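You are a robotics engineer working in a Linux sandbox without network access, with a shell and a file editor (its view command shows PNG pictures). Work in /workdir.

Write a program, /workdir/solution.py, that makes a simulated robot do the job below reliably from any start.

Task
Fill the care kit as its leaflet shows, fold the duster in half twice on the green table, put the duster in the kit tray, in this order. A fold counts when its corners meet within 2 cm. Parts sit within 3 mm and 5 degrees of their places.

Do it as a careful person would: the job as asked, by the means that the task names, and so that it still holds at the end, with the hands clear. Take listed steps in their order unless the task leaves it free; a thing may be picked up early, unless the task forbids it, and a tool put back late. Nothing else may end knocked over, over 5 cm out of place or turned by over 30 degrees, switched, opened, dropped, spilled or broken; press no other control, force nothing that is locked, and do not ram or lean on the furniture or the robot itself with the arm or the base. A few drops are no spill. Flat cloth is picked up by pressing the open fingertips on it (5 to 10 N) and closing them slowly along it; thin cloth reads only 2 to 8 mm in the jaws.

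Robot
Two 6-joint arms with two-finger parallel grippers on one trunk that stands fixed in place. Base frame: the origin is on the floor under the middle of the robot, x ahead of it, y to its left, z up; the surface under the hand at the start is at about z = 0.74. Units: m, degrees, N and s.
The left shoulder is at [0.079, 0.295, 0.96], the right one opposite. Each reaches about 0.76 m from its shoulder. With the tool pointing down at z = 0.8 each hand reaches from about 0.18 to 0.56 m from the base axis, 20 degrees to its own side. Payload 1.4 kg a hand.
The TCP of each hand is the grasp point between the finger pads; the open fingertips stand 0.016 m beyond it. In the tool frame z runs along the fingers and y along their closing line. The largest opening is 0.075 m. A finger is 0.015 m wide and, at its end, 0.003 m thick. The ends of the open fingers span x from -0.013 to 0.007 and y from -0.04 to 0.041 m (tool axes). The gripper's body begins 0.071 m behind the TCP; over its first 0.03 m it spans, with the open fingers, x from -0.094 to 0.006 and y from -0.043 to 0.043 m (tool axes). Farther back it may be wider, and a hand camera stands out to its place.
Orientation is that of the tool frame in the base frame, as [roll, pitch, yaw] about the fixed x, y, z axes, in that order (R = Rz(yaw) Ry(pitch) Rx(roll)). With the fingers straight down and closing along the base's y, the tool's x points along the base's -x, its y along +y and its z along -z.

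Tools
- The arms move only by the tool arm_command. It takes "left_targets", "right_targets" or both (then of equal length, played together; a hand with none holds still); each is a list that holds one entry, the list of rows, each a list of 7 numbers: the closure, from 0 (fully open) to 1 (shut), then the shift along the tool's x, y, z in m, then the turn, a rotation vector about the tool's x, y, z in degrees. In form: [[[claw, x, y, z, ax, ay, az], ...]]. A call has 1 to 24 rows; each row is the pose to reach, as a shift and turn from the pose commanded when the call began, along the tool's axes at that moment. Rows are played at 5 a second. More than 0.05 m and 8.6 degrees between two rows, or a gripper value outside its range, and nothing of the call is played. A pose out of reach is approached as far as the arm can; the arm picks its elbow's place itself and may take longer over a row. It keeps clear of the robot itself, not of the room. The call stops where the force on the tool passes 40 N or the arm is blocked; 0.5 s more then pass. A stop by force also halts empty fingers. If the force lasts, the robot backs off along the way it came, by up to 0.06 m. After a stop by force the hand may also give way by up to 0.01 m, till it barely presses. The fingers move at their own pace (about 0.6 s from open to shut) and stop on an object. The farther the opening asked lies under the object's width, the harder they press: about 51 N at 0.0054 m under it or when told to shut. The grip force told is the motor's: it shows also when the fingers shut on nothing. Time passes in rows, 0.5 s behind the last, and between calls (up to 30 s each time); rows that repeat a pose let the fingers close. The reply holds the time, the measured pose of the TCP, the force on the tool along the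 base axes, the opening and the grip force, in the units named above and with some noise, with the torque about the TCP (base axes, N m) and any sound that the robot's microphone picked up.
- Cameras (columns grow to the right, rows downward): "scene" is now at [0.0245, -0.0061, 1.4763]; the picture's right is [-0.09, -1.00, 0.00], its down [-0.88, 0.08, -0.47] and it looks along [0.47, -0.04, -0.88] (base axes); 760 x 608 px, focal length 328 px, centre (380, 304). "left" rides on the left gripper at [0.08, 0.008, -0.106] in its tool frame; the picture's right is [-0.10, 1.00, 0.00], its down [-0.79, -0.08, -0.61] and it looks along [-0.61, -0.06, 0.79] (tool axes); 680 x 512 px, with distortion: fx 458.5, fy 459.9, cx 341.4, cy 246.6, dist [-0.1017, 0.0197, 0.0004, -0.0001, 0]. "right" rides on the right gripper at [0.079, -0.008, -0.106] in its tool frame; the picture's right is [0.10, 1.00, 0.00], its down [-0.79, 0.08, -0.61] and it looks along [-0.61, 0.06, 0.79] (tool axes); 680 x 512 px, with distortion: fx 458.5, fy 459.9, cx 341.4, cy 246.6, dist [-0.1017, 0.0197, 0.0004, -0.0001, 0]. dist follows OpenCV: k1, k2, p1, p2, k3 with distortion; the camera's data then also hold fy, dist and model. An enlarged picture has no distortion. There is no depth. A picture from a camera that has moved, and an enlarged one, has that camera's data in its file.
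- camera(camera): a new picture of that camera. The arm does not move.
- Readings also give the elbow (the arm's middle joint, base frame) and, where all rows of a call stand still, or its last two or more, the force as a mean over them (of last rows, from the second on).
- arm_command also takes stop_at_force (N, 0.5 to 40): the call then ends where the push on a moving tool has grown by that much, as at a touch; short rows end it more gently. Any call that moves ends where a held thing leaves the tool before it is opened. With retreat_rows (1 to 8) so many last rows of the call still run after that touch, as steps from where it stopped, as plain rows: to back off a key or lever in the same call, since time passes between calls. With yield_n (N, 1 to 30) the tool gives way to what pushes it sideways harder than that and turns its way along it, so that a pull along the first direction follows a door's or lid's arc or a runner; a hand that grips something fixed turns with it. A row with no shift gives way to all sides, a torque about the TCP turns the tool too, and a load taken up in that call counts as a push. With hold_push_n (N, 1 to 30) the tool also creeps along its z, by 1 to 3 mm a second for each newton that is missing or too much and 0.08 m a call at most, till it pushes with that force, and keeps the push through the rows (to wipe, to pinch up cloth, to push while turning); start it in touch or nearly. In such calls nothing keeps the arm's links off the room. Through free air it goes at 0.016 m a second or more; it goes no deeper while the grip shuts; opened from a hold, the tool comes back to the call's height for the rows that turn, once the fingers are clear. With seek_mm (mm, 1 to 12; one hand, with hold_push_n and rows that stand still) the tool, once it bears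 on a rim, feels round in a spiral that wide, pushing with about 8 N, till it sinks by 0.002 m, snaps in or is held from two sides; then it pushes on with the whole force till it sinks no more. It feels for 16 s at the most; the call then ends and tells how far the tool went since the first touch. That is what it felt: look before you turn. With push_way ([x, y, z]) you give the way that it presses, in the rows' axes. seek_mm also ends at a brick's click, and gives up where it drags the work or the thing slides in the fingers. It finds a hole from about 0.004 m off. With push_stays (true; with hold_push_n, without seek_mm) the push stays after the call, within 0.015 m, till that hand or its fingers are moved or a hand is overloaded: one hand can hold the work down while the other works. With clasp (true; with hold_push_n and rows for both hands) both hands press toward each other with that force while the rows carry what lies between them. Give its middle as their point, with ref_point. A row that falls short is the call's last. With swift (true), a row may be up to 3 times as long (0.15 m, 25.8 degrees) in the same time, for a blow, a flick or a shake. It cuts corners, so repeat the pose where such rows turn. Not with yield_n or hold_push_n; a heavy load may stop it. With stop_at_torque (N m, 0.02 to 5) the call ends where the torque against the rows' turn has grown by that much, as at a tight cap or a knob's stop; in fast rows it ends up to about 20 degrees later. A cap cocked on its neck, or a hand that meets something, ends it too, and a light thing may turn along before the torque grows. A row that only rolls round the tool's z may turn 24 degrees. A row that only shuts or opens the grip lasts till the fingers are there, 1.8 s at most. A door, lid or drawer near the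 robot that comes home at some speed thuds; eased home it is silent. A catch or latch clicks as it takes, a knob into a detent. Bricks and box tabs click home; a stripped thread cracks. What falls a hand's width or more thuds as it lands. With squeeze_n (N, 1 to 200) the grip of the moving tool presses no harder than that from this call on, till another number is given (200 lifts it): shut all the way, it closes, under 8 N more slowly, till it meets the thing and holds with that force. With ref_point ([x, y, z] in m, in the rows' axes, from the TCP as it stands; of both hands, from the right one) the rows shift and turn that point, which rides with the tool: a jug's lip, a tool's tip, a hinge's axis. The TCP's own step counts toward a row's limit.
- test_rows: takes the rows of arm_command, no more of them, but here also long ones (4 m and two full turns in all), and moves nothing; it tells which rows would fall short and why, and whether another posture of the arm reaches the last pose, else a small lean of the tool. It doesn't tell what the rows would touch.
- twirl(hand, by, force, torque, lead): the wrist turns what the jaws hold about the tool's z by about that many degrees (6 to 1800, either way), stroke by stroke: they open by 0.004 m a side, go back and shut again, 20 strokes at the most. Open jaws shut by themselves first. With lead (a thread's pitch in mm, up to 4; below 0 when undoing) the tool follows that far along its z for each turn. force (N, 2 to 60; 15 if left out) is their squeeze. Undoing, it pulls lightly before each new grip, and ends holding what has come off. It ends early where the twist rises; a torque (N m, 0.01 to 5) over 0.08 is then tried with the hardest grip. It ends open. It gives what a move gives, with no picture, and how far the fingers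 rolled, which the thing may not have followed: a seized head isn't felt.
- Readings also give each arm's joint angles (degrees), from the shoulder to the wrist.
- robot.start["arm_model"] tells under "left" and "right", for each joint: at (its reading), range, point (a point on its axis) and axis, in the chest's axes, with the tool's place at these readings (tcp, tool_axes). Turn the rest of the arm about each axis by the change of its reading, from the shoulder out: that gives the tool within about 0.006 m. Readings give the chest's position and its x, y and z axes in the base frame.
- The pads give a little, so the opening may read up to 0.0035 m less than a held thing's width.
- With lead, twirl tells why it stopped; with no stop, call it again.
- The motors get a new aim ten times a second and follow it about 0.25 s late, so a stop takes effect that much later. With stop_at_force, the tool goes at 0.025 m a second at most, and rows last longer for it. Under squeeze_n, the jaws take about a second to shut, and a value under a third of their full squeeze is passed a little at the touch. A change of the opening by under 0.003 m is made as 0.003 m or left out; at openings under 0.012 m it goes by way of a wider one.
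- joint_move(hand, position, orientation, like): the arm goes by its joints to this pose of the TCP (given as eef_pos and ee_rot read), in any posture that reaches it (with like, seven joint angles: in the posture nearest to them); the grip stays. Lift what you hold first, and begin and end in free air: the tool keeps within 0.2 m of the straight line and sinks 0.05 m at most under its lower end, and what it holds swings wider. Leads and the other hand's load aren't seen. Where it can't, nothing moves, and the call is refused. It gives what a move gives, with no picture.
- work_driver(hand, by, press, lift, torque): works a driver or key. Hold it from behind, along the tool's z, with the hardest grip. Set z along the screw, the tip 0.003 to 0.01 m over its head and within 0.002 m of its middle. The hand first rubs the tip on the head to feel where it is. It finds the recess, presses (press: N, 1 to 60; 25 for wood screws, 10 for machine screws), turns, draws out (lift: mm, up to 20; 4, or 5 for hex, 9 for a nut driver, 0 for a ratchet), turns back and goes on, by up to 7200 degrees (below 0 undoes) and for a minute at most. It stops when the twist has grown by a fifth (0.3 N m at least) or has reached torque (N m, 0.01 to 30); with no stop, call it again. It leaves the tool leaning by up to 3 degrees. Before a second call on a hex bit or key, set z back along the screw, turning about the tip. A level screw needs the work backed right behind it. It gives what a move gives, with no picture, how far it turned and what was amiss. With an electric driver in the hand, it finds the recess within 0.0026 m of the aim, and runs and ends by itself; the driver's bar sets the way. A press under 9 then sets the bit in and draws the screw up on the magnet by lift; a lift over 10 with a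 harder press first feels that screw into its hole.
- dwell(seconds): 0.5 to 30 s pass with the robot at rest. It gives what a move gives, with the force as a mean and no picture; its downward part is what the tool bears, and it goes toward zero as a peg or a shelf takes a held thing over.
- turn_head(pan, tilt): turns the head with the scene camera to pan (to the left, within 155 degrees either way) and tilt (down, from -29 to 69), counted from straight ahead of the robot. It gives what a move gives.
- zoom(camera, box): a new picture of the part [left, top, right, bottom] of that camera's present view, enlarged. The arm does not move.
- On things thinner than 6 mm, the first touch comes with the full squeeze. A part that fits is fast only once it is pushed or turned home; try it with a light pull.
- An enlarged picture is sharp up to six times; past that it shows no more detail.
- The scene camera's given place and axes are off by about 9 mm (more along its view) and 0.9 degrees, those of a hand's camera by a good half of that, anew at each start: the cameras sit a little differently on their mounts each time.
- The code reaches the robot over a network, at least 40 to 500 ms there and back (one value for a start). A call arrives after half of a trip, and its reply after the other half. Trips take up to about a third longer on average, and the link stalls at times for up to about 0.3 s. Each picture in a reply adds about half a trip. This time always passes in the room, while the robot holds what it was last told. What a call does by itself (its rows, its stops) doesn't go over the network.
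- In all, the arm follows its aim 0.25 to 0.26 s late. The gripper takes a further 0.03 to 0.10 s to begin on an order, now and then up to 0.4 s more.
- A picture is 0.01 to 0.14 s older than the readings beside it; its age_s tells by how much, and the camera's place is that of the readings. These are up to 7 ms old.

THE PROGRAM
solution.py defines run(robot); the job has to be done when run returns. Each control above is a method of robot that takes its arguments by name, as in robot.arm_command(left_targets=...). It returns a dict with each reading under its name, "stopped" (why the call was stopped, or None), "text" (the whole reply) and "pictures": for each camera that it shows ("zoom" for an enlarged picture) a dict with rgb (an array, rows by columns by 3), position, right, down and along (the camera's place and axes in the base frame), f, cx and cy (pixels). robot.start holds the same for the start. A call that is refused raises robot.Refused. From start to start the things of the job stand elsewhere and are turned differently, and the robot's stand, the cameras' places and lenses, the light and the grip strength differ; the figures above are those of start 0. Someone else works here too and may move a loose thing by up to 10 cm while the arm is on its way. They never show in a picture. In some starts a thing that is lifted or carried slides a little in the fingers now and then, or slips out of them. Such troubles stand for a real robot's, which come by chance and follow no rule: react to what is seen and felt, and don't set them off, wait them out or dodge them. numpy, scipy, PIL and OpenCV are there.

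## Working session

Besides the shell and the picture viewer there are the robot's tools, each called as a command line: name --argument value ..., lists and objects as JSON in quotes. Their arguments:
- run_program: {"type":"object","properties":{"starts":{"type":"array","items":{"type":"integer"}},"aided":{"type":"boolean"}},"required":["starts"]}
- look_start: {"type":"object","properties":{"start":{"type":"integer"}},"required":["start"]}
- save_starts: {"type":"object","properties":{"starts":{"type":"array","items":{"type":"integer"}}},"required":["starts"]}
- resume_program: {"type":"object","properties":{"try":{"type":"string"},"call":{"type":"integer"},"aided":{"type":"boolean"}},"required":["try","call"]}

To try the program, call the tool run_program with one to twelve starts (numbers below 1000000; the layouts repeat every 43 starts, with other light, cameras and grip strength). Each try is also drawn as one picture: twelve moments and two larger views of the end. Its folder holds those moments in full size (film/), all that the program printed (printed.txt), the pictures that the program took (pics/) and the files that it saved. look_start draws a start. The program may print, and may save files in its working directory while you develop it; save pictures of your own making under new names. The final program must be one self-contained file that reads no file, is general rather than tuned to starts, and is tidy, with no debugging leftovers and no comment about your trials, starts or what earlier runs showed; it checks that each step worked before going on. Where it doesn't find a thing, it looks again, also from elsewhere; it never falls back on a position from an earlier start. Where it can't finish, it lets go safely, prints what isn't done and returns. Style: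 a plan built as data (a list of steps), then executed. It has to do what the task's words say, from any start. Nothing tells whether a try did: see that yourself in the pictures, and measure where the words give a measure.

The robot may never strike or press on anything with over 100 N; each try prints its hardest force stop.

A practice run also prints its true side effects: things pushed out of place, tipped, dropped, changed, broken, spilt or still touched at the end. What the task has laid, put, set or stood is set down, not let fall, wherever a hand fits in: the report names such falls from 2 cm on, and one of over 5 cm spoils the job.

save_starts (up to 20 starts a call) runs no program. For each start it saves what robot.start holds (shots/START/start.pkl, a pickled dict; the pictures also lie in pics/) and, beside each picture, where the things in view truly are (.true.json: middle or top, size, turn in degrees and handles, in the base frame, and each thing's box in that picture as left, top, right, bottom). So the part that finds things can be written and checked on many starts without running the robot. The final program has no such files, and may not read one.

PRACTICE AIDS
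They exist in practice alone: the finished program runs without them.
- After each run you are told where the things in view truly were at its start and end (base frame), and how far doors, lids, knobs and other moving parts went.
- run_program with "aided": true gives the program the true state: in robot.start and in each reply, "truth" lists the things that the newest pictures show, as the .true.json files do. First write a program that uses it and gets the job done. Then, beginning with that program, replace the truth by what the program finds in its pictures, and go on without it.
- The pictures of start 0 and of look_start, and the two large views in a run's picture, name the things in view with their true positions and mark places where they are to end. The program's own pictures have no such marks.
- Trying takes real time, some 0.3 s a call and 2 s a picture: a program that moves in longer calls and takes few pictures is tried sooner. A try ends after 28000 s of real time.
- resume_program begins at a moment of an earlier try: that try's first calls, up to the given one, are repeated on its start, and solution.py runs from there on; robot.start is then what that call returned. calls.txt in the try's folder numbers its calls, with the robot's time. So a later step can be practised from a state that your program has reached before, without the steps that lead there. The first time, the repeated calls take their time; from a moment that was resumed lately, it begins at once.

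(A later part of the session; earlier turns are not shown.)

```bash
cd /workdir && cat src/a_head.py src/b_geom.py src/e_arm.py
```

```text
"""Fill the care kit as its leaflet shows, fold the duster twice and lay it in the kit tray."""
import re
from collections import namedtuple

import cv2
import numpy as np
from scipy import ndimage
from scipy.spatial.transform import Rotation

# ---------------------------------------------------------------- geometry

UP = np.array([0.0, 0.0, 1.0])
TABLE_Z = 0.74


def unit(v):
    v = np.asarray(v, float)
    return v / np.maximum(np.linalg.norm(v, axis=-1, keepdims=True), 1e-12)


def norm(v):
    return np.linalg.norm(v, axis=-1)


def at_height(p, z):
    return np.array([p[0], p[1], z])


def flat(v):
    return at_height(v, 0.0)


def bearing(v):
    return np.degrees(np.arctan2(v[1], v[0]))


def turned(rotvec):
    return cv2.Rodrigues(np.asarray(rotvec, float))[0]


def about_z(degrees):
    return turned(UP * np.radians(degrees))


def rotvec_of(matrix):
    return Rotation.from_matrix(matrix).as_rotvec()


def segment(a, b, n):
    """Points along a straight edge, with their tangents."""
    a, b = np.asarray(a, float), np.asarray(b, float)
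    return a + (b - a) * (np.arange(n)[:, None] + 0.5) / n, np.tile(unit(b - a), (n, 1))


def arc(centre, radius, n, start=0.0, end=2 * np.pi, axes=np.eye(3)):
    """Points along a circular edge, with their tangents."""
    a = (start + (np.arange(n) + 0.5) / n * (end - start))[:, None]
    return (centre + radius * (np.cos(a) * axes[0] + np.sin(a) * axes[1]),
            np.cos(a) * axes[1] - np.sin(a) * axes[0])


def joined(edges):
    return np.vstack([e[0] for e in edges]), np.vstack([e[1] for e in edges])


def slopes(function, x, steps):
    """How a function changes along each of the steps, as columns."""
    value = function(x)
    return np.stack([(function(x + step * 1e-3) - value) / 1e-3 for step in steps], 1)


def solve(residuals, x, mean, spread, scale, rounds=4):
    """Robust Gauss-Newton fit of x under a Gaussian prior, given as deviations or as a covariance.

    Returns x and its covariance.
    """
    root = np.diag(spread) if np.ndim(spread) == 1 else np.linalg.cholesky(spread)
    x, firmness = np.array(x, float), np.eye(len(x))
    for _ in range(rounds):
        r = residuals(x)
        if not len(r):
            break
        jacobian = slopes(residuals, x, root.T)
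        weighted = jacobian.T / (scale ** 2 + r ** 2)
        firmness = weighted @ jacobian + np.eye(len(x))
        x -= root @ np.linalg.solve(firmness, weighted @ r + np.linalg.solve(root, x - mean))
    return x, root @ np.linalg.solve(firmness, root.T)


class Pose(namedtuple("Pose", "at axes")):
    """A place and an attitude; the columns of `axes` are the frame's x, y and z."""

    def shifted(self, by):
        return Pose(self.at + by, self.axes)

    def raised_to(self, z):
        return Pose(at_height(self.at, max(z, self.at[2])), self.axes)

    def outward(self, points):
        return self.at + np.asarray(points) @ self.axes.T

    def inward(self, points):
        return (np.asarray(points) - self.at) @ self.axes

    def turned_about(self, point, turn):
        return Pose(point + turn @ (self.at - point), turn @ self.axes)

    def toward(self, other, share):
        return Pose(self.at + (other.at - self.at) * share,
                    self.axes @ turned(rotvec_of(self.axes.T @ other.axes) * share))

    def gap(self, other):
        """The shift and the rotation vector that lead to the other pose, in this one's axes."""
        return np.r_[self.inward(other.at), rotvec_of(self.axes.T @ other.axes)]


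def attitude(heading, lean):
    """The tool pointing down, its tip leaning toward the heading, its closing line level."""
    return about_z(heading) @ turned([0.0, np.radians(180 - lean), 0.0])


def placing(tool_point, at, axes):
    """The pose that brings a point of the tool to a place."""
    return Pose(at - axes @ tool_point, axes)


# ---------------------------------------------------------------- the arms

WIDEST = 0.075
WRIST = np.array([-0.044, 0.0, -0.1663])
UPPER_ARM, FOREARM, WRIST_LINK, SHOULDER_OUT = 0.264, 0.2522, 0.074, 0.02
FINGERTIP = np.array([0.003, 0.0, 0.016])
TIP_CORNERS = np.array([[0.005, -0.0392, 0.016], [0.005, 0.0392, 0.016]])
# A finger's sections from its tip back: z, thickness, and x of its two edges.
FINGER = np.array([[0.016, 0.0035, -0.003, 0.006], [0.011, 0.0045, -0.008, 0.006],
                   [-0.010, 0.0085, -0.022, 0.006], [-0.054, 0.025, -0.052, 0.006], [-0.071, 0.027, -0.066, 0.006]])

# What the readings leave out, and how large each part of it may be.
JOINTS, SAG, BASE_SHIFT, BASE_TURN, LINKS, MOUNT = (slice(a, b) for a, b in
                                                    ((0, 6), (6, 9), (9, 12), (12, 15), (15, 18), (18, 24)))
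BIAS_SPREAD = np.r_[0.012, 0.025, 0.025, 0.045, 0.035, 0.035, 0.035, 0.06, 0.1,
                    0.014, 0.01, 0.005, 0.007, 0.014, 0.007, [0.002] * 3, [0.004] * 3, [0.007] * 3]
PLAY = np.diag(np.r_[[0.0006] * 3, [0.002] * 3] ** 2)


def finger_points(opening, side):
    """Points all over one finger, in the tool frame."""
    z = np.r_[np.arange(0.016, -0.02, -0.004), np.arange(-0.02, -0.072, -0.0085)]
    thick, back, front = (np.interp(-z, -FINGER[:, 0], column) for column in FINGER.T[1:])
    return np.vstack([np.c_[back + (front - back) * a, side * (opening / 2 + thick * b), z]
                      for a in np.linspace(0, 1, 6) for b in (0, 1)])


def box_points(low, high, pitch=0.012):
    return np.stack(np.meshgrid(*(np.linspace(a, b, 2 + int((b - a) / pitch)) for a, b in zip(low, high))), -1).reshape(-1, 3)


class Arm:
    """One arm. Its readings are some degrees off, so it learns their bias from what its camera sees."""

    def __init__(self, name, start):
        self.name, self.side = name, 1 if name == "left" else -1
        self.base = np.array([0.06, 0.3 * self.side, 0.96])
        self.bias, self.doubt = np.zeros(len(BIAS_SPREAD)), np.diag(BIAS_SPREAD ** 2)
        self.opening = WIDEST
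        self.update(start)

    def update(self, reply):
        angles = reply[self.name + "_ee_rot"]
        self.reading = Pose(np.array(reply[self.name + "_eef_pos"], float),
                            Rotation.from_euler("xyz", angles, degrees=True).as_matrix())
        self.width = reply[self.name + "_gripper_width"]
        self.force = np.array(reply[self.name + "_ft_force"], float)

    def skeleton(self, reading):
        """Shoulder, elbow, the two wrist joints, and the axis that the arm bends about."""
        wrist = reading.outward(WRIST)
        ahead = unit(flat(wrist - self.base))
        across = np.cross(UP, ahead)
        pitch = wrist - WRIST_LINK * unit(reading.axes[:, 2] - across * (reading.axes[:, 2] @ across))
        shoulder = self.base + SHOULDER_OUT * ahead
        span, line = norm(pitch - shoulder), unit(pitch - shoulder)
        along = (span ** 2 + UPPER_ARM ** 2 - FOREARM ** 2) / (2 * span)
        elbow = shoulder + line * along + np.cross(line, across) * np.sqrt(max(UPPER_ARM ** 2 - along ** 2, 0.0))
        return shoulder, elbow, pitch, wrist, across

    def true(self, reading, bias=None):
        """Where the tool is when it reads so."""
        bias = self.bias if bias is None else bias
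        *chain, across = self.skeleton(reading)
        links = unit(np.diff(chain, axis=0))
        axes = UP, across, across, across, np.cross(across, links[2]), reading.axes[:, 2]
        weight = reading.outward([-0.03, 0.0, -0.11])
        turns = bias[JOINTS].copy()
        turns[1:4] += bias[SAG] * ((weight - chain[:3]) @ np.cross(across, UP))
        pose = reading.shifted(bias[LINKS] @ links)
        for point, axis, turn in reversed(list(zip([self.base, *chain, chain[3]], axes, turns))):
            pose = pose.turned_about(point, turned(axis * turn))
        return pose.turned_about(self.base, turned(bias[BASE_TURN])).shifted(bias[BASE_SHIFT])

    def aim(self, pose):
        """What the tool has to read to be at a pose."""
        reading = pose
        for _ in range(3):
            got = self.true(reading)
            reading = Pose(reading.at + pose.at - got.at, pose.axes @ got.axes.T @ reading.axes)
        return reading

    @property
    def pose(self):
        return self.true(self.reading)

    def leeway(self, pose):
        """How far a pose is inside the arm's limits, a degree of a joint counting as 2 mm. Below 0 it is outside."""
        reading = self.aim(pose)
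        shoulder, elbow, pitch, wrist, across = self.skeleton(reading)
        link, forearm, span = unit(wrist - pitch), unit(pitch - elbow), norm(pitch - shoulder)
        bend = np.degrees(np.arctan2(np.cross(forearm, link) @ across, forearm @ link))
        roll = np.degrees(np.arccos(np.clip(reading.axes[:, 0] @ np.cross(across, link), -1, 1)))
        return min(UPPER_ARM + FOREARM - span, span - 0.13, norm(flat(wrist - self.base)) - 0.09,
                   0.002 * (88 - abs(bend - 13.8)), 0.002 * (118 - roll))

    def reaches(self, pose, spare=0.01):
        return self.leeway(pose) > spare

    def drawn_in(self, pose):
        """The pose, moved toward the arm's base as far as its reach requires."""
        inward = unit(flat(self.base - pose.at))
        nearer = (pose.shifted(inward * way) for way in np.arange(0, 0.2, 0.004))
        return next((p for p in nearer if self.reaches(p)), pose)

    def heading_to(self, point):
        return bearing(point - self.base)

    def camera(self, view, bias):
        """Where the camera was that took a picture at the present reading."""
        tool = self.true(self.reading, bias)
        axes = tool.axes @ turned(bias[MOUNT][3:]) @ self.reading.axes.T @ view.axes
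        return Pose(tool.outward(self.reading.inward(view.eye) + bias[MOUNT][:3]), axes)

    def free_of_hand(self, view):
        """1 where the picture shows the room, 0 where it may show the hand itself."""
        free, pose = np.ones(view.size[::-1], np.float32), self.pose
        shapes = [finger_points(self.width, side) for side in (-1, 1)]
        for shape in shapes + [box_points((-0.09, -0.068, -0.085), (0.008, 0.068, -0.062))]:
            hull = cv2.convexHull(np.round(view.project(pose.outward(shape))).astype(np.int32))
            cv2.fillConvexPoly(free, hull, 0.0)
            cv2.polylines(free, [hull], True, 0.0, int(6 * view.pixels_per_mm(pose.at)))
        return free

    def learn_tips(self, view, pixels):
        """Takes in where the corners of the open fingertips appear in a picture."""
        def residuals(bias):
            corners = self.true(self.reading, bias).outward(TIP_CORNERS)
            return (view.placed(*self.camera(view, bias)).project(corners) - pixels).ravel()

        for scale in (40.0, 8.0):
            bias = solve(residuals, self.bias, self.bias, self.doubt, scale, 8)[0]
        self.bias, self.doubt = solve(residuals, bias, self.bias, self.doubt, 1.5)

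    def learn(self, view, fit):
        """Takes in a picture of known things and returns it in its true place, or None if they don't match.

        `fit` gets the picture where it should be and the covariance of that; it returns a nudge and its covariance.
        """
        expected = self.camera(view, self.bias)
        slope = slopes(lambda bias: expected.gap(self.camera(view, bias)), self.bias, np.eye(len(self.bias)) * 0.01) / 0.01
        prior = slope @ self.doubt @ slope.T + PLAY
        view = view.placed(*expected)
        found = fit(view, prior)
        if found is None or found[0] @ np.linalg.solve(prior, found[0]) > 60:
            return None
        gain = self.doubt @ slope.T @ np.linalg.inv(prior)
        self.bias = self.bias + gain @ found[0]
        self.doubt = self.doubt - gain @ (prior - found[1]) @ gain.T
        return view.nudged(found[0])


# ---------------------------------------------------------------- moving and looking

ROWS_A_CALL = 24
TRAVEL_Z = 0.88


def row_count(start, end, step, degrees):
    gap = start.gap(end)
    return int(max(norm(gap[:3]) / step, np.degrees(norm(gap[3:])) / degrees)) + 1


class Trouble(Exception):
    """Something that the job needs has not worked."""


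class Body:
    """The robot's controls, in true poses."""

    def __init__(self, robot):
        self.robot = robot
        self.left, self.right = self.arms = Arm("left", robot.start), Arm("right", robot.start)
        self.stopped = None

    def call(self, control, **arguments):
        reply = getattr(self.robot, control)(**arguments)
        for arm in self.arms:
            arm.update(reply)
        self.stopped = reply["stopped"]
        return reply["text"]

    def picture(self, camera, box=None):
        if box is None:
            return self.robot.camera(camera=camera)["pictures"][camera]
        return self.robot.zoom(camera=camera, box=[int(v) for v in box])["pictures"]["zoom"]

    def play(self, rows, limp=False, **options):
        """Plays, for each arm, rows of (reading, opening). Returns whether they ran to their end.

        A limp load may seem to leave the jaws while it shifts in them; then the rows go on.
        """
        while any(rows.values()):
            lead_in = max(row_count(arm.reading, steps[0][0], 0.045, 8) for arm, steps in rows.items())
            targets = {}
            for arm, steps in rows.items():
                steps[:1] = [(arm.reading.toward(steps[0][0], (i + 1) / lead_in), steps[0][1]) for i in range(lead_in)]
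                gaps = [(arm.reading.gap(reading), opening) for reading, opening in steps[:ROWS_A_CALL]]
                targets[arm.name + "_targets"] = [[[float(1 - opening / WIDEST), *gap[:3].tolist(), *np.degrees(gap[3:]).tolist()]
                                                   for gap, opening in gaps]]
            last = re.search(r"stopped in row (\d+)", self.call("arm_command", **targets, **options))
            played = max(int(last[1]), 1) if last else ROWS_A_CALL
            for arm, steps in rows.items():
                arm.opening = steps[:played][-1][1]
                del steps[:played]
            if self.stopped and not (limp and "left the tool" in self.stopped):
                return False
        return True

    def move(self, paths, step=0.03, **options):
        """Takes each arm through its poses in straight lines, the arms in step with each other."""
        rows = {arm: [(arm.reading, arm.opening)] for arm in paths}
        for poses in zip(*paths.values()):
            legs = {arm: (rows[arm][-1][0], arm.aim(pose)) for arm, pose in zip(paths, poses)}
            count = max(row_count(a, b, step, 6.5) for a, b in legs.values())
            for arm, (a, b) in legs.items():
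                rows[arm] += [(a.toward(b, (i + 1) / count), arm.opening) for i in range(count)]
        return self.play({arm: steps[1:] for arm, steps in rows.items()}, **options)

    def settle(self, poses, within=0.001, tries=3):
        """Corrects what the soft joints have left of a move."""
        for _ in range(tries):
            gaps = {arm: arm.pose.gap(pose) for arm, pose in poses.items()}
            off = {arm: [poses[arm]] for arm, gap in gaps.items() if norm(gap[:3]) + 0.06 * norm(gap[3:]) > within}
            if not off or not self.move(off, step=0.01):
                return

    def grip(self, arms, opening, rows=1, **options):
        steps = {arm: [(arm.reading, w) for w in np.linspace(arm.opening, opening, rows + 1)[1:]] for arm in arms}
        return self.play(steps, **options)

    def travel(self, arm, pose, height=TRAVEL_Z):
        """Goes up, over everything on the table, and down to a pose. The wrist never rolls round by its back."""
        start, end = arm.pose.raised_to(height), pose.raised_to(height)
        ring = min(0.25, *(norm(flat(p.at - arm.base)) for p in (start, end)))
        swings = [arm.heading_to(p.at) for p in (start, end)]
        rolls = [(bearing(np.cross(p.axes[:, 1], UP)) - swing + 180) % 360 - 180 for p, swing in zip((start, end), swings)]
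        upright = [Pose(p.at, about_z(-swing - roll) @ p.axes) for p, swing, roll in zip((start, end), swings, rolls)]
        path = []
        for share in np.linspace(0, 1, 5):
            at, axes = upright[0].toward(upright[1], share)
            at = at + unit(flat(at - arm.base)) * max(0.0, ring - norm(flat(at - arm.base)))
            path.append(arm.drawn_in(Pose(at, about_z(arm.heading_to(at) + np.interp(share, (0, 1), rolls)) @ axes)))
        if not self.move({arm: path + [pose]}, step=0.04):
            raise Trouble(f"the {arm.name} arm was stopped on its way: {self.stopped}")

    def park(self, arm):
        """Takes an arm aside, out of the head's view of the table."""
        pose = Pose(arm.base + (0.07, 0.26 * arm.side, 0.02), attitude(75 * arm.side, 0))
        if norm(arm.pose.at - pose.at) > 0.05:
            self.travel(arm, pose)


def leaning(arm, tool_point, at, turn=0.0, least=0, most=56):
    """The least leaning pose within reach that brings a point of the tool to a place, or None."""
    for lean in range(least, most + 1, 2):
        pose = placing(tool_point, at, attitude(arm.heading_to(at) + turn, lean))
        if arm.reaches(pose):
            return pose
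    return None
```

```bash
cd /workdir && cat dev/devx.py dev/xd.py
```

```text
import pickle, time
np.set_printoptions(precision=3,suppress=True,linewidth=170)
LAY={0: [0.423, 0.032, 0.535, -0.02], 1: [0.499, -0.004, 0.585, -0.07], 2: [0.413, 0.119, 0.535, 0.08], 3: [0.499, 0.02, 0.585, -0.02], 4: [0.439, 0.134, 0.535, 0.08], 5: [0.474, 0.029, 0.585, -0.02], 6: [0.479, 0.073, 0.585, 0.03], 7: [0.445, -0.034, 0.535, -0.07], 8: [0.434, 0.024, 0.535, -0.02], 9: [0.51, 0.149, 0.585, 0.08], 10: [0.489, 0.084, 0.585, 0.03], 11: [0.488, -0.079, 0.585, -0.12], 12: [0.475, -0.006, 0.585, -0.07], 13: [0.467, 0.133, 0.585, 0.08], 14: [0.537, 0.109, 0.635, 0.03], 15: [0.488, 0.064, 0.585, 0.03], 16: [0.4, 0.08, 0.485, 0.03], 17: [0.524, 0.063, 0.635, 0.03], 18: [0.504, 0.03, 0.585, -0.02], 19: [0.426, -0.011, 0.535, -0.07], 20: [0.42, 0.011, 0.535, -0.02], 21: [0.408, 0.133, 0.535, 0.08], 22: [0.378, 0.077, 0.485, 0.03], 23: [0.506, -0.032, 0.585, -0.07], 24: [0.457, 0.019, 0.585, -0.02], 25: [0.465, 0.018, 0.585, -0.02], 26: [0.427, -0.013, 0.535, -0.07], 27: [0.459, -0.087, 0.585, -0.12], 28: [0.435, 0.049, 0.535, -0.02], 29: [0.549, 0.019, 0.635, -0.02], 30: [0.452, 0.068, 0.535, 0.03], 31: [0.47, -0.03, 0.585, -0.07], 32: [0.539, 0.084, 0.635, 0.03], 33: [0.536, -0.031, 0.635, -0.07], 34: [0.5, 0.069, 0.585, 0.03], 35: [0.533, 0.014, 0.635, -0.02], 36: [0.497, 0.062, 0.585, 0.03], 37: [0.484, 0.116, 0.585, 0.03], 38: [0.487, 0.066, 0.585, 0.03], 39: [0.503, 0.123, 0.585, 0.08], 40: [0.422, -0.031, 0.535, -0.07], 41: [0.469, 0.074, 0.585, 0.03], 42: [0.528, 0.115, 0.635, 0.08]}
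def layout(robot):
    T=robot.start['truth']; k=[t for t in T if t['name']=='duster'][0]['centre'][:2]+[t for t in T if t['name']=='green table'][0]['top'][:2]
    return min(LAY,key=lambda s:norm(np.subtract(LAY[s],k)))
def to_map(c,P):
    t=c.true_table; return (np.array(P,float)-[t[0],t[1],0])@about_z(np.degrees(c.table[2])).T+[c.table[0],c.table[1],0]
def setup(robot,arms=(0,1)):
    c=Cell(robot); c.true_table=[t for t in robot.start['truth'] if t['name']=='green table'][0]['top']
    c.survey_table(); c.survey_duster()
    for i in arms: c.calibrate(c.arms[i])
    return c
def shot(c,at,w=0.25):
    half=np.array([1,.8])*w*1000*c.head.pixels_per_mm(at); m=c.head.project(at)
    return c.robot.zoom(camera='scene',box=[int(v) for v in np.r_[m-half,m+half]])['truth']
def cloth(c,tag,at=None,w=.25):
    T=shot(c,c.rim[0].mean(0) if at is None else at,w); t=[t for t in T if t['name']=='duster'][0]; C=to_map(c,t['own_corners'])
    print(tag,(C*1e3-[0,0,740]).round().astype(int).tolist(),'top',t['top_z'],'open',t['lies_open']); return C
def mm(v): return (np.asarray(v)*1e3).round(1).tolist()
import builtins, traceback
_log=open('log.txt','w')
def print(*a): builtins.print(*a,file=_log,flush=True)
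class Proxy:
    def __init__(s,r): s.r=r; s.start=r.start; s.Refused=r.Refused; s.f=open('replies.txt','w'); s.n=0
    def __getattr__(s,name):
        def call(**k):
            r=getattr(s.r,name)(**k); s.n+=1
            s.f.write(f"#{s.n} {name} { {a:(len(b[0]) if 'targets' in a else b) for a,b in k.items()} }\n")
            if name not in('camera','zoom'): s.f.write(r['text']+'\n')
            s.f.flush(); return r
        return call
def run(robot):
    t0=time.time()
    try: experiment(Proxy(robot))
    except Exception: print(traceback.format_exc()[-600:])
    print('real',round(time.time()-t0))
def dump(c,name):
    c.call('dwell',seconds=.5); print('DUMP',name,c.robot.n)
    slim=lambda v:{k:x for k,x in v.__dict__.items() if k not in('rgb','smooth','tones')}
    pickle.dump(dict(arms=[(a.bias,a.doubt,a.opening) for a in c.arms],head=slim(c.head),rest={k:v for k,v in c.__dict__.items() if k not in('robot','left','right','arms','head')}),open(name+'.pkl','wb'))
def restore(robot,path):
    S=pickle.load(open(path,'rb')); c=Cell(robot); c.__dict__.update(S['rest']); c.head=object.__new__(View); c.head.__dict__.update(S['head'])
    for a,(b,d,o) in zip(c.arms,S['arms']): a.bias,a.doubt,a.opening=b,d,o
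    return c
def next_job():
    import json; Q=json.load(open('/workdir/dev/queue.json')); json.dump(Q[1:],open('/workdir/dev/queue.json','w')); print('JOB',Q[0]); return Q[0]
TIP=np.array([.005,0,.016])
def dirv(b): return about_z(b)[:,0]
def spread(C): return mm(max(norm(p-q) for p in C for q in C))
def ends(rim,M,u,band=.022):
    d=rim[0]-M; near=abs(d@np.cross(UP,u))<band; t=d@u
    return t[near&(t<0)].max(),t[near&(t>0)].min()
def tip_pose(at,heading,lean,way=UP,tilt=0):
    return placing(TIP,at,turned(np.cross(UP,way)*np.radians(tilt))@attitude(heading,lean))
CAM=box_points((.068,-.028,-.137),(.108,.028,-.097),.02); BODY=box_points((-.094,-.066,-.101),(.006,.066,-.071),.02)
def room(c,a,p):
    pts=p.outward(np.vstack([CAM,BODY])); return min(a.leeway(p),np.maximum(pts[:,0]-.165,pts[:,2]-.84).min()+.006,pts[:,2].min()-.74)
def fit(c,ats,heads,lean,way=UP,tilt=0,leans=range(-6,37,6),tilts=(0,-12,12,-24,24,-36)):
    best=None
    for cost,l,t in sorted((abs(l-lean)+1.5*abs(t),l,tilt+t) for l in leans for t in tilts if abs(tilt+t)<=40):
        P={a:tip_pose(ats[a],heads[a],l,way,t) for a in ats}; m=min(room(c,a,p) for a,p in P.items())
        if best is None or m>best[0]: best=m,P,(l,t,round(m*1e3))
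        if m>.012: break
    return best[1],best[2]
def pinch(c,poses,w=.037,force=6,shut=0,rows=None):
    c.grip(list(poses),w)
    for arm,p in poses.items(): c.travel(arm,p.shifted(-p.axes[:,2]*.04),height=.84)
    low={a:p.shifted(UP*.009) for a,p in poses.items()}
    c.move({a:[p] for a,p in low.items()},step=.01); c.settle(low)
    way=np.mean([a.reading.axes.T@-UP for a in poses],0).tolist()
    c.grip(list(poses),w,6,hold_push_n=force,push_way=way); A=[mm(a.pose.outward(TIP)-p.outward(TIP)) for a,p in poses.items()]
    c.grip(list(poses),shut,rows or int((w-shut)/.0033),hold_push_n=force,push_way=way,limp=True)
    c.grip(list(poses),shut,2,limp=True)
    print(' pressed',A,'shut',[mm(a.pose.outward(TIP)-p.outward(TIP)) for a,p in poses.items()],'w',[a.width for a in poses])
def follow(c,W,**k):
    return c.move({a:[P[a] for P in W] for a in W[0]},limp=True,**k)
def let_go(c,arms,way,w=.014):
    c.grip(arms,w,3,limp=True)
    c.move({a:[a.drawn_in(a.pose.shifted(-a.pose.axes[:,2]*d+way*e)) for d,e in((.012,.003),(.05,.006))] for a in arms},step=.008)
def clear(c,arms):
    if len(arms)>1:
        d=unit(flat(c.left.pose.at-c.right.pose.at))
        c.move({a:[a.drawn_in(a.pose.shifted(UP*.03+d*a.side*.03+[0,.05*a.side,0]))] for a in arms})
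    for a in sorted(arms,key=lambda a:a.pose.at[0]): c.park(a)
def plan1(c,C,phi=20,inset=.035,tilt=0,z=.008,drag=.02):
    mid={c.left:(C[0]+C[3])/2,c.right:(C[1]+C[2])/2}; ey=unit(flat(mid[c.left]-mid[c.right])); M=at_height(C.mean(0),TABLE_Z)
    at={a:at_height(mid[a]-a.side*ey*inset,TABLE_Z) for a in c.arms}; half=norm(at[c.left]-at[c.right])/2
    far=max(c.arms,key=lambda a:a.leeway(tip_pose(at[a],bearing(ey*a.side),0))+.02*a.side); a0=bearing(ey*far.side); phi*=far.side
    way=dirv(phi-90); S=np.array([max(.41,c.table[0]-.308+.155),.11 if far is c.left else max(0,c.table[1]+.04),TABLE_Z])
    end=S+way*.08+UP*z; top=end-way*(.17+drag)+UP*(.175-z)
    track=[(M,a0,0),(M+UP*.03,a0,0)]+[((M+UP*.175)*(1-k)+top*k,a0+(phi-a0)*j,0) for k,j in((.3,0),(.6,.33),(.85,.66),(1,1))]+[((top+end-way*drag)/2,phi,tilt/2),(end-way*drag+UP*drag*.3,phi,tilt),(end,phi,tilt)]
    W=[];I=[];lean=6
    for i,(m,h,t) in enumerate(track):
        P,info=fit(c,{a:m+dirv(h)*half*(1 if a is far else -1) for a in c.arms},{a:h for a in c.arms},lean,dirv(h-90),t,**({'tilts':(0,)} if i<2 else {})); W.append(P); I.append(info); lean=info[0]
    print('far',far.name,I); return W,way
def fold1(c,**k):
    C=cloth(c,'start'); W,way=plan1(c,C,**k)
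    pinch(c,W[0]); follow(c,W[1:6],step=.02); print(' up',[a.width for a in c.arms],c.stopped); cloth(c,'f1 up')
    follow(c,W[6:],step=.012); cloth(c,'f1 laid'); let_go(c,c.arms,way); clear(c,c.arms)
    C=cloth(c,'fold1'); F=np.array([way,np.cross(UP,way)]); print('GAPS',mm(F@(C[0]-C[3])),mm(F@(C[1]-C[2]))); return C,way
def strip_frame(c,way):
    c.survey_duster(); K=duster_corners(c.rim); K=K[np.argsort(K@way)]; op,cl=K[:2].mean(0),K[2:].mean(0)
    M=at_height((op+cl)/2,TABLE_Z); u=unit(flat(cl-op)); t0,t1=ends(c.rim,M,u)
    print('strip',mm([t0,t1,norm(K[0]-K[1]),norm(K[2]-K[3])]),'skew',round(bearing(u)-bearing(way))); return M,u,t0,t1
def fold2(c,C,way,w=.037,force=6,lean=30,io=.03,ic=.025,tilt=0,z=.01,drag=.02,sign=1,ex=.42,ey=0.,release=True,held=None,L=.17,**k):
    M,u,t0,t1=held or strip_frame(c,way); n=np.cross(UP,u); print(' truth mid off',mm([((C[0]+C[1])/2-M)@n,((C[2]+C[3])/2-M)@n]))
    at={c.right:M+u*(t1-ic),c.left:M+u*(t0+io)}; half=norm(at[c.left]-at[c.right])/2; M=(at[c.left]+at[c.right])/2; a0=bearing(u)
    way=np.array([sign,0,0.]); end=np.array([max(ex,c.table[0]-.308+.11)+.08*sign,ey,TABLE_Z+z]); top=end-way*(L+drag)+UP*(.175-z)
    track=[(M,a0,0),(M+UP*.03,a0,0)]+[((M+UP*.175)*(1-q)+top*q,a0+(-90-a0)*j,0) for q,j in((.3,0),(1,1))]+[((top+end-way*drag)/2,-90,tilt/2),(end-way*drag+UP*drag*.3,-90,tilt),(end,-90,tilt)]
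    W=[];I=[]
    for i,(m,h,t) in enumerate(track):
        P,info=fit(c,{a:m-dirv(h)*half*a.side for a in c.arms},{c.left:h,c.right:h+180},lean,dirv(h+90)*sign,t,leans=(lean,),**({'tilts':(0,)} if i<2 else {})); W.append(P); I.append(info[1:])
    print(' plan',I); held or pinch2(c,W[0],w,force,**k); D=cloth(c,'pinched')
    print(' gath',mm([[abs((D[i]-C[i])@n) for i in(0,1)],[abs((D[i]-C[i])@n) for i in(3,2)]]))
    follow(c,W[1:4],step=.02); print(' up',[a.width for a in c.arms],c.stopped,(cloth(c,'f2 up')[:,2]*1e3-740).round())
    follow(c,W[4:],step=.012); C=cloth(c,'f2 laid'); print(' laid SPREAD',spread(C),mm((C-C.mean(0))[:,:2]))
    if release:
        let_go(c,c.arms,way,.018); clear(c,c.arms); C=cloth(c,'fold2',end-way*.08,.18); print('SPREAD',spread(C),mm((C-C.mean(0))[:,:2]))
    return C,way
def facing1(c,inset=.03,tilt=0,z=.008,drag=.02,lean=12,sign=1,pull=0,x=.41):
    C=cloth(c,'start'); mid={c.left:(C[0]+C[3])/2,c.right:(C[1]+C[2])/2}; ey=unit(flat(mid[c.left]-mid[c.right])); M=at_height(C.mean(0),TABLE_Z)
    half=norm(mid[c.left]-mid[c.right])/2-inset; a0=bearing(-ey); way=np.array([sign,0,0.])
    end=np.array([c.table[0]-.308+min(x,.19)+.08*sign,max(0,c.table[1]+.045),TABLE_Z+z]); top=end-way*(.17+drag)+UP*(.175-z)
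    track=[(M,a0,0),(M+UP*.03,a0,0)]+[((M+UP*.175)*(1-k)+top*k,a0+(-90-a0)*j,t) for k,j,t in((.3,0,0),(1,1,12))]+[((top+end-way*.02)/2-UP*drag*.2,-90,tilt*.6),(end-way*.02+UP*.006,-90,tilt),(end,-90,tilt)]
    W=[];I=[]
    for i,(m,h,t) in enumerate(track):
        P,info=fit(c,{a:m-dirv(h)*(half+pull*(i>1))*a.side for a in c.arms},{c.left:h,c.right:h+180},lean,dirv(h+90)*sign,t,leans=(lean,),**({'tilts':(0,)} if i<2 else {})); W.append(P); I.append(info[1:])
    print(' plan',I); pinch(c,W[0]); follow(c,W[1:4],step=.02); C=cloth(c,'f1 up'); print(' hang',mm(C[0]-C[3]),mm(C[1]-C[2]))
    follow(c,W[4:],step=.012); C=cloth(c,'f1 laid'); print(' laid',mm(C[0]-C[3])[:2],mm(C[1]-C[2])[:2]); let_go(c,c.arms,way); clear(c,c.arms)
    C=cloth(c,'fold1'); print('GAPS',mm(C[0]-C[3])[:2],mm(C[1]-C[2])[:2]); return C,way
def truth_cloth(c,at):
    m=c.head.project(at); T=c.robot.zoom(camera='scene',box=[int(v) for v in np.r_[m-(120,96),m+(120,96)]])['truth']; t=[t for t in T if t['name']=='duster'][0]
    return to_map(c,t['own_corners'])

def spin(c,C,mode,force=3,w=.075,r=.10,rows=18):
    c.survey_duster(); K=duster_corners(c.rim); M=at_height(K.mean(0),TABLE_Z); h=bearing(K[3]+K[2]-K[0]-K[1]); turn=90-h
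    if mode=='one':
        a=c.right; c.grip([a],w); P={a:fit(c,{a:M},{a:h},6,tilts=(0,))[0][a]}
        path=lambda k:{a:P[a].turned_about(M,about_z(turn*k))}
    else:
        c.grip(c.arms,w); u=dirv(h+90)
        path=lambda k:{a:tip_pose(M+dirv(h+90+turn*k)*r*a.side,(h-90*a.side)*(1-k)+(-20 if a is c.left else 75)*k,20) for a in c.arms}; P=path(0)
    for a,p in P.items(): c.travel(a,p.shifted(UP*.03),height=.84)
    c.move({a:[p.shifted(UP*.006)] for a,p in P.items()},step=.01); pw=np.mean([a.reading.axes.T@-UP for a in P],0).tolist()
    c.grip(list(P),w,7,hold_push_n=force,push_way=pw); dz={a:(a.pose.outward(TIP)-P[a].outward(TIP))[2] for a in P}
    c.play({a:[(a.aim(path(k)[a].shifted(UP*dz[a])),w) for k in np.linspace(0,1,rows+1)[1:]] for a in P},hold_push_n=force,push_way=pw)
    print(' spun',c.stopped,mm(list(dz.values())),[mm(a.pose.outward(TIP)-path(1)[a].outward(TIP)) for a in P]); cloth(c,'spun')
    c.move({a:[a.pose.shifted(UP*.04)] for a in P},step=.01); clear(c,list(P))
    C=cloth(c,'turned'); print('GAPS',mm(C[0]-C[3])[:2],mm(C[1]-C[2])[:2],'angle',round(bearing(C[1]+C[2]-C[0]-C[3])),'len',mm(norm(C[1]-C[0]))); return C,np.array([0,-1.,0])
def rect(c):
    c.survey_duster(); K=duster_corners(c.rim)
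    if norm(K[0]-K[1])<norm(K[1]-K[2]): K=np.roll(K,1,0)
    return at_height(K.mean(0),TABLE_Z),unit(flat(K[1]+K[2]-K[0]-K[3])),K
def spin1(c,way,force,w=.075):
    a=c.right
    for k in range(3):
        M,u,K=rect(c); n=np.cross(UP,u); way=n*np.sign(n@way); turn=(-90-bearing(way)+180)%360-180
        if abs(turn)<7: break
        goal=np.array([c.table[0]-.308+.185,max(-.02,c.table[1]-.02) if k else M[1],TABLE_Z]); h=bearing(-way)
        c.grip([a],w); P=fit(c,{a:M},{a:h},12,tilts=(0,),leans=(12,18,24))[0][a]; path=lambda k:P.turned_about(M,about_z(turn*k)).shifted((goal-M)*k)
        c.travel(a,P.shifted(UP*.03),height=.84); c.move({a:[P.shifted(UP*.006)]},step=.01); pw=(a.reading.axes.T@-UP).tolist()
        c.grip([a],w,7,hold_push_n=force,push_way=pw); dz=(a.pose.outward(TIP)-P.outward(TIP))[2]; rows=int(min(24,max(6,abs(turn)/3.8,norm(goal-M)/.005)))
        c.play({a:[(a.aim(path(k).shifted(UP*dz)),w) for k in np.linspace(0,1,rows+1)[1:]]},hold_push_n=force,push_way=pw)
        c.move({a:[a.pose.shifted(UP*.04)]},step=.01); clear(c,[a]); way=about_z(turn)@way
        C=cloth(c,'turned'); F=np.array([unit(C[0]-C[1]),np.cross(UP,unit(C[0]-C[1]))]); print(' spin',force,'gaps',mm(F@(C[0]-C[3])),mm(F@(C[1]-C[2])),'angle',round(bearing(C[1]+C[2]-C[0]-C[3])),'len',mm(norm(C[1]-C[0])))
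    return C,way
def unpinch(c,arms,force=4):
    way=np.mean([a.reading.axes.T@-UP for a in arms],0).tolist()
    c.grip(arms,.008,1); c.grip(arms,.008,4,hold_push_n=force,push_way=way); c.grip(arms,.075,12,hold_push_n=force,push_way=way)
    c.move({a:[a.pose.shifted(UP*.025)] for a in arms},step=.01)
def repinch(c,poses,w,force,rows=None):
    c.grip(list(poses),w); low={a:p.shifted(UP*.009) for a,p in poses.items()}
    c.move({a:[p.shifted(UP*.012),p] for a,p in low.items()},step=.01); c.settle(low,tries=2)
    way=np.mean([a.reading.axes.T@-UP for a in poses],0).tolist()
    c.grip(list(poses),w,6,hold_push_n=force,push_way=way)
    c.grip(list(poses),0,rows or int(w/.0033),hold_push_n=force,push_way=way); c.grip(list(poses),0,2)

def spin2(c,offset=-15,r=.10,force=3,stretch=.002,rows=22):
    M,u,K=rect(c); u=u*np.sign(-u[1]); h=bearing(u); G=np.array([c.table[0]-.308+.185,max(0.,c.table[1]-.04),TABLE_Z])
    def at(k): return {a:M+(G-M)*np.clip(2*k-1,0,1)-a.side*dirv(h*(1-k)+offset)*(r+stretch*k) for a in c.arms}
    def path(k):
        P={}
        for a,p in at(k).items():
            head=.45*a.heading_to(p)-.55*90*a.side
            P[a]=next((q for q in (tip_pose(p,head,l) for l in range(22,50)) if a.reaches(q,.02)),tip_pose(p,head,50))
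        return P
    P=path(0); c.grip(c.arms,0)
    print(' spinplan',[[(round(room(c,a,p)*1e3),round(np.degrees(np.arccos(-p.axes[2,2])))) for a,p in path(k).items()] for k in(0,.5,1)])
    for a,p in P.items(): c.travel(a,p.shifted(UP*.03),height=.84)
    c.move({a:[p.shifted(UP*.006)] for a,p in P.items()},step=.01); pw=np.mean([a.reading.axes.T@-UP for a in P],0).tolist()
    c.grip(list(P),0,7,hold_push_n=force,push_way=pw); dz={a:(a.pose.outward(TIP)-P[a].outward(TIP))[2] for a in P}
    W=[path(k) for k in np.linspace(0,1,rows+1)[1:]]; W+=W[-1:]*2
    c.play({a:[(a.aim(w[a].shifted(UP*dz[a])),0) for w in W] for a in P},limp=True,hold_push_n=force,push_way=pw)
    print(' spun',c.stopped,mm(list(dz.values())),[mm(a.pose.outward(TIP)-W[-1][a].outward(TIP)) for a in P])
    c.move({a:[a.pose.shifted(UP*.04)] for a in P},step=.01); clear(c,list(P))
    C=cloth(c,'turned'); print('GAPS',mm(C[0]-C[3])[:2],mm(C[1]-C[2])[:2],'angle',round(bearing(C[1]+C[2]-C[0]-C[3])),'len',mm(norm(C[1]-C[0]))); return C,np.array([0,-1.,0])
def report(c,tag,at,w=.2):
    C=cloth(c,tag,at,w); print(' ',tag,'SPREAD',spread(C),mm((C-C.mean(0))[:,:2]),'w',c.right.width); return C
def carry(c,mode,regrip):
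    a=c.right; tray=np.array([c.table[0]-.146,c.table[1]-.266,.745]); way=np.array([-1.,0,0]); here=a.pose.outward(TIP)
    let_go(c,[c.left],way,.018); c.move({c.left:[c.left.pose.shifted([0,.05,.03])]}); c.park(c.left); C=report(c,'left off',here+[.06,.05,0])
    if regrip:
        P=a.pose; c.grip([a],.025,3,limp=True)
        if regrip>1: c.move({a:[P.shifted(-P.axes[:,2]*d+way*e) for d,e in((.012,.003),(.06,.006))]},step=.008,limp=True)
        c.call('dwell',seconds=1); report(c,'open',here+[.06,.05,0]); c.from_hand(a)
        if regrip>1: c.grip([a],.035); c.move({a:[P.shifted(-P.axes[:,2]*d+way*e) for d,e in((.012,.012),(-.002,.008))]},step=.008)
        c.grip([a],0,6,limp=True); c.grip([a],0,2,limp=True); C=report(c,'regrip',here+[.06,.05,0])
    here=a.pose.outward(TIP); reach=C.mean(0)-here; L=norm(flat(reach)); print(' reach',mm(reach))
    d=dirv(bearing(reach)); end=tray+[.075,.075,0]-reach*[1,1,0]; end[2]=.745+.012
    if mode=='H':
        g=dirv(30); W=[tip_pose(at_height(here+g*.02,.80),95,25,-g,25),tip_pose(at_height(here+g*L*.5,.88),105,12,-g,20),tip_pose(at_height(here+g*L*.8,.74+L+.025),115,0,-g,20)]
        print(' room',[round(a.leeway(p)*1e3) for p in W]); c.move({a:W},step=.015,limp=True); report(c,'hang',here,.28)
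        R=about_z(-90); end=tray+R@(end-tray); g=R@g; corner=tray+[.075,-.075,0]; top=at_height(corner,.77+L+.01); now=a.pose.outward(TIP)
        W=[tip_pose(at_height(now,top[2]),115,0,-dirv(30),20),tip_pose(at_height((now+top)/2-[.04,0,0],top[2]),70,0,-dirv(-15),20),tip_pose(top,30,0,-g,25)]
        print(' room',[round(a.leeway(p)*1e3) for p in W]); c.move({a:W},step=.012,limp=True); c.call('dwell',seconds=1); report(c,'over',tray,.28)
        d=unit(flat(corner-end)); W=[tip_pose(at_height(top,.745+L+.002),30,0,-g,25),tip_pose(at_height(end+d*L*.55,.745+L*.55),25,5,-g,25),tip_pose(end+d*.025+UP*.012,10,15,-g,28),tip_pose(end,5,20,-g,28)]
    elif mode=='L':
        W=[tip_pose(at_height(here+[.01,-.02,0],.79),90,30,way,20),tip_pose(at_height(tray+[.0,.10,0],.80),75,30,way,15),tip_pose(at_height(tray+[.02,-.03,0],.79),70,30,way,15),tip_pose(end+[.035,0,.012],85,25,way,25),tip_pose(end,90,25,way,25)]
    else:
        W=[tip_pose(at_height(here+[.02,-.01,0],.82),90,25,way,15),tip_pose(at_height(tray+[.03,.12,0],.85),90,20,way,15),tip_pose(at_height(tray+[.04,.02,0],.84),90,20,way,15),tip_pose(end+[.03,.015,.015],90,25,way,25),tip_pose(end,90,25,way,25)]
    print(' room',[round(a.leeway(p)*1e3) for p in W]); c.move({a:W},step=.01,limp=True); report(c,'laid',tray)
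    c.grip([a],.02,3,limp=True); c.move({a:[a.pose.shifted(-a.pose.axes[:,2]*k) for k in(.012,.06)]},step=.008,limp=True); c.park(a); C=report(c,'END',tray); print(' intray',mm(C.mean(0)-tray))
def pinch2(c,poses,w=.062,force=9,stroke=.036,rise=.003,slow=1):
    arms=list(poses); c.grip(arms,w)
    for arm,p in poses.items(): c.travel(arm,p.shifted(-p.axes[:,2]*.04),height=.84)
    low={a:p.shifted(UP*.009) for a,p in poses.items()}
    c.move({a:[p] for a,p in low.items()},step=.01); c.settle(low)
    way=np.mean([a.reading.axes.T@-UP for a in poses],0).tolist(); off=lambda:[mm(a.pose.outward(TIP)-p.outward(TIP)) for a,p in poses.items()]
    c.grip(arms,w,6,hold_push_n=force,push_way=way); A=off()
    ws=np.repeat(np.linspace(w,w-stroke,int(stroke/.0032)+1)[1:],slow).tolist(); ws+=ws[-1:]
    c.play({a:[(a.reading,x) for x in ws] for a in arms},limp=True,hold_push_n=force,push_way=way); B=off(); wb=[a.width for a in arms]
    if c.peek: cloth(c,'ridge'); c.from_hand(c.left)
    up={a:a.pose.shifted(UP*rise) for a in arms}; c.move({a:[p.shifted(UP*.001)] for a,p in up.items()},limp=True); c.settle(up,tries=2)
    c.grip(arms,0,6,limp=True); c.grip(arms,0,2,limp=True)
    print(' pressed',A,'ridge',B,wb,'shut',off(),'w',[a.width for a in poses])
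    if c.peek: c.from_hand(c.left)
def hang_lay(c,arms,ats,heads,lean,goal,tilt=30,L=.15,drag=.02,z=.01,floor=.74,clear=.03,tag='lay'):
    """ats: where tips are now; goal: where their middle ends."""
    m0=np.mean(list(ats.values()),0); rel={a:flat(p-m0) for a,p in ats.items()}; X=np.array([1.,0,0]); way=-X; end=at_height(goal,floor+z); top=at_height(end+X*(L+drag),floor+L+clear)
    track=[(m0+X*.01+UP*.03,tilt),(at_height(m0+X*L*.55,.74+L*.6),tilt*.7),(at_height(m0+X*L*.8,top[2]+.005),tilt*.5),((m0+X*L*.8+top)/2*[1,1,0]+UP*(top[2]+.005),tilt*.5),(top,tilt*.5),(at_height(top,floor+L+.005),tilt*.5),((top+end+X*drag)/2-UP*clear/2,tilt*.6),(end+X*drag+UP*drag*.3,tilt),(end,tilt)]
    W=[];I=[]
    for m,t in track:
        P={};J=[]
        for a in arms:
            Q,info=fit(c,{a:m+rel[a]},{a:heads[a]},lean,way,t,leans=range(lean-6*(len(arms)==1),60,6),tilts=(0,12,24)); P.update(Q); J.append(info)
        W.append(P); I.append(J)
    print(' carry plan',I)
    follow(c,W[:5],step=.015); report(c,tag+' hang',goal,.28); follow(c,W[5:],step=.01); return report(c,tag+' laid',goal)
def carry2(c,mode,regrip,lean):
    tray=np.array([c.table[0]-.146,c.table[1]-.266,.745]); way=np.array([-1.,0,0]); a=c.right; here=a.pose.outward(TIP); arms=c.arms if mode=='two' else [a]
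    if mode!='two': let_go(c,[c.left],way,.018); c.move({c.left:[c.left.pose.shifted([0,.05,.03])]}); c.park(c.left); C=report(c,'left off',here+[.06,.05,0])
    if regrip or mode=='slide':
        c.grip(arms,.036 if mode=='slide' else .018,3,limp=True); c.call('dwell',seconds=1); report(c,'open',here+[.06,.05,0]); c.from_hand(a)
        if mode=='slide': c.move({a:[a.pose.shifted([.002,.055,.002])]},step=.006,limp=True); c.from_hand(a)
        c.grip(arms,0,6,limp=True); c.grip(arms,0,2,limp=True); C=report(c,'regrip',here+[.06,.05,0])
    goal=tray+[-.065,{'two':.015,'one':-.02,'slide':0}[mode],0]
    hang_lay(c,arms,{a:a.pose.outward(TIP) for a in arms},{c.left:-90,c.right:90},lean,goal,floor=.745,clear=.045)
    let_go(c,arms,way,.018); clear(c,arms); C=report(c,'END',tray); print(' intray',mm(C.mean(0)-tray))
```

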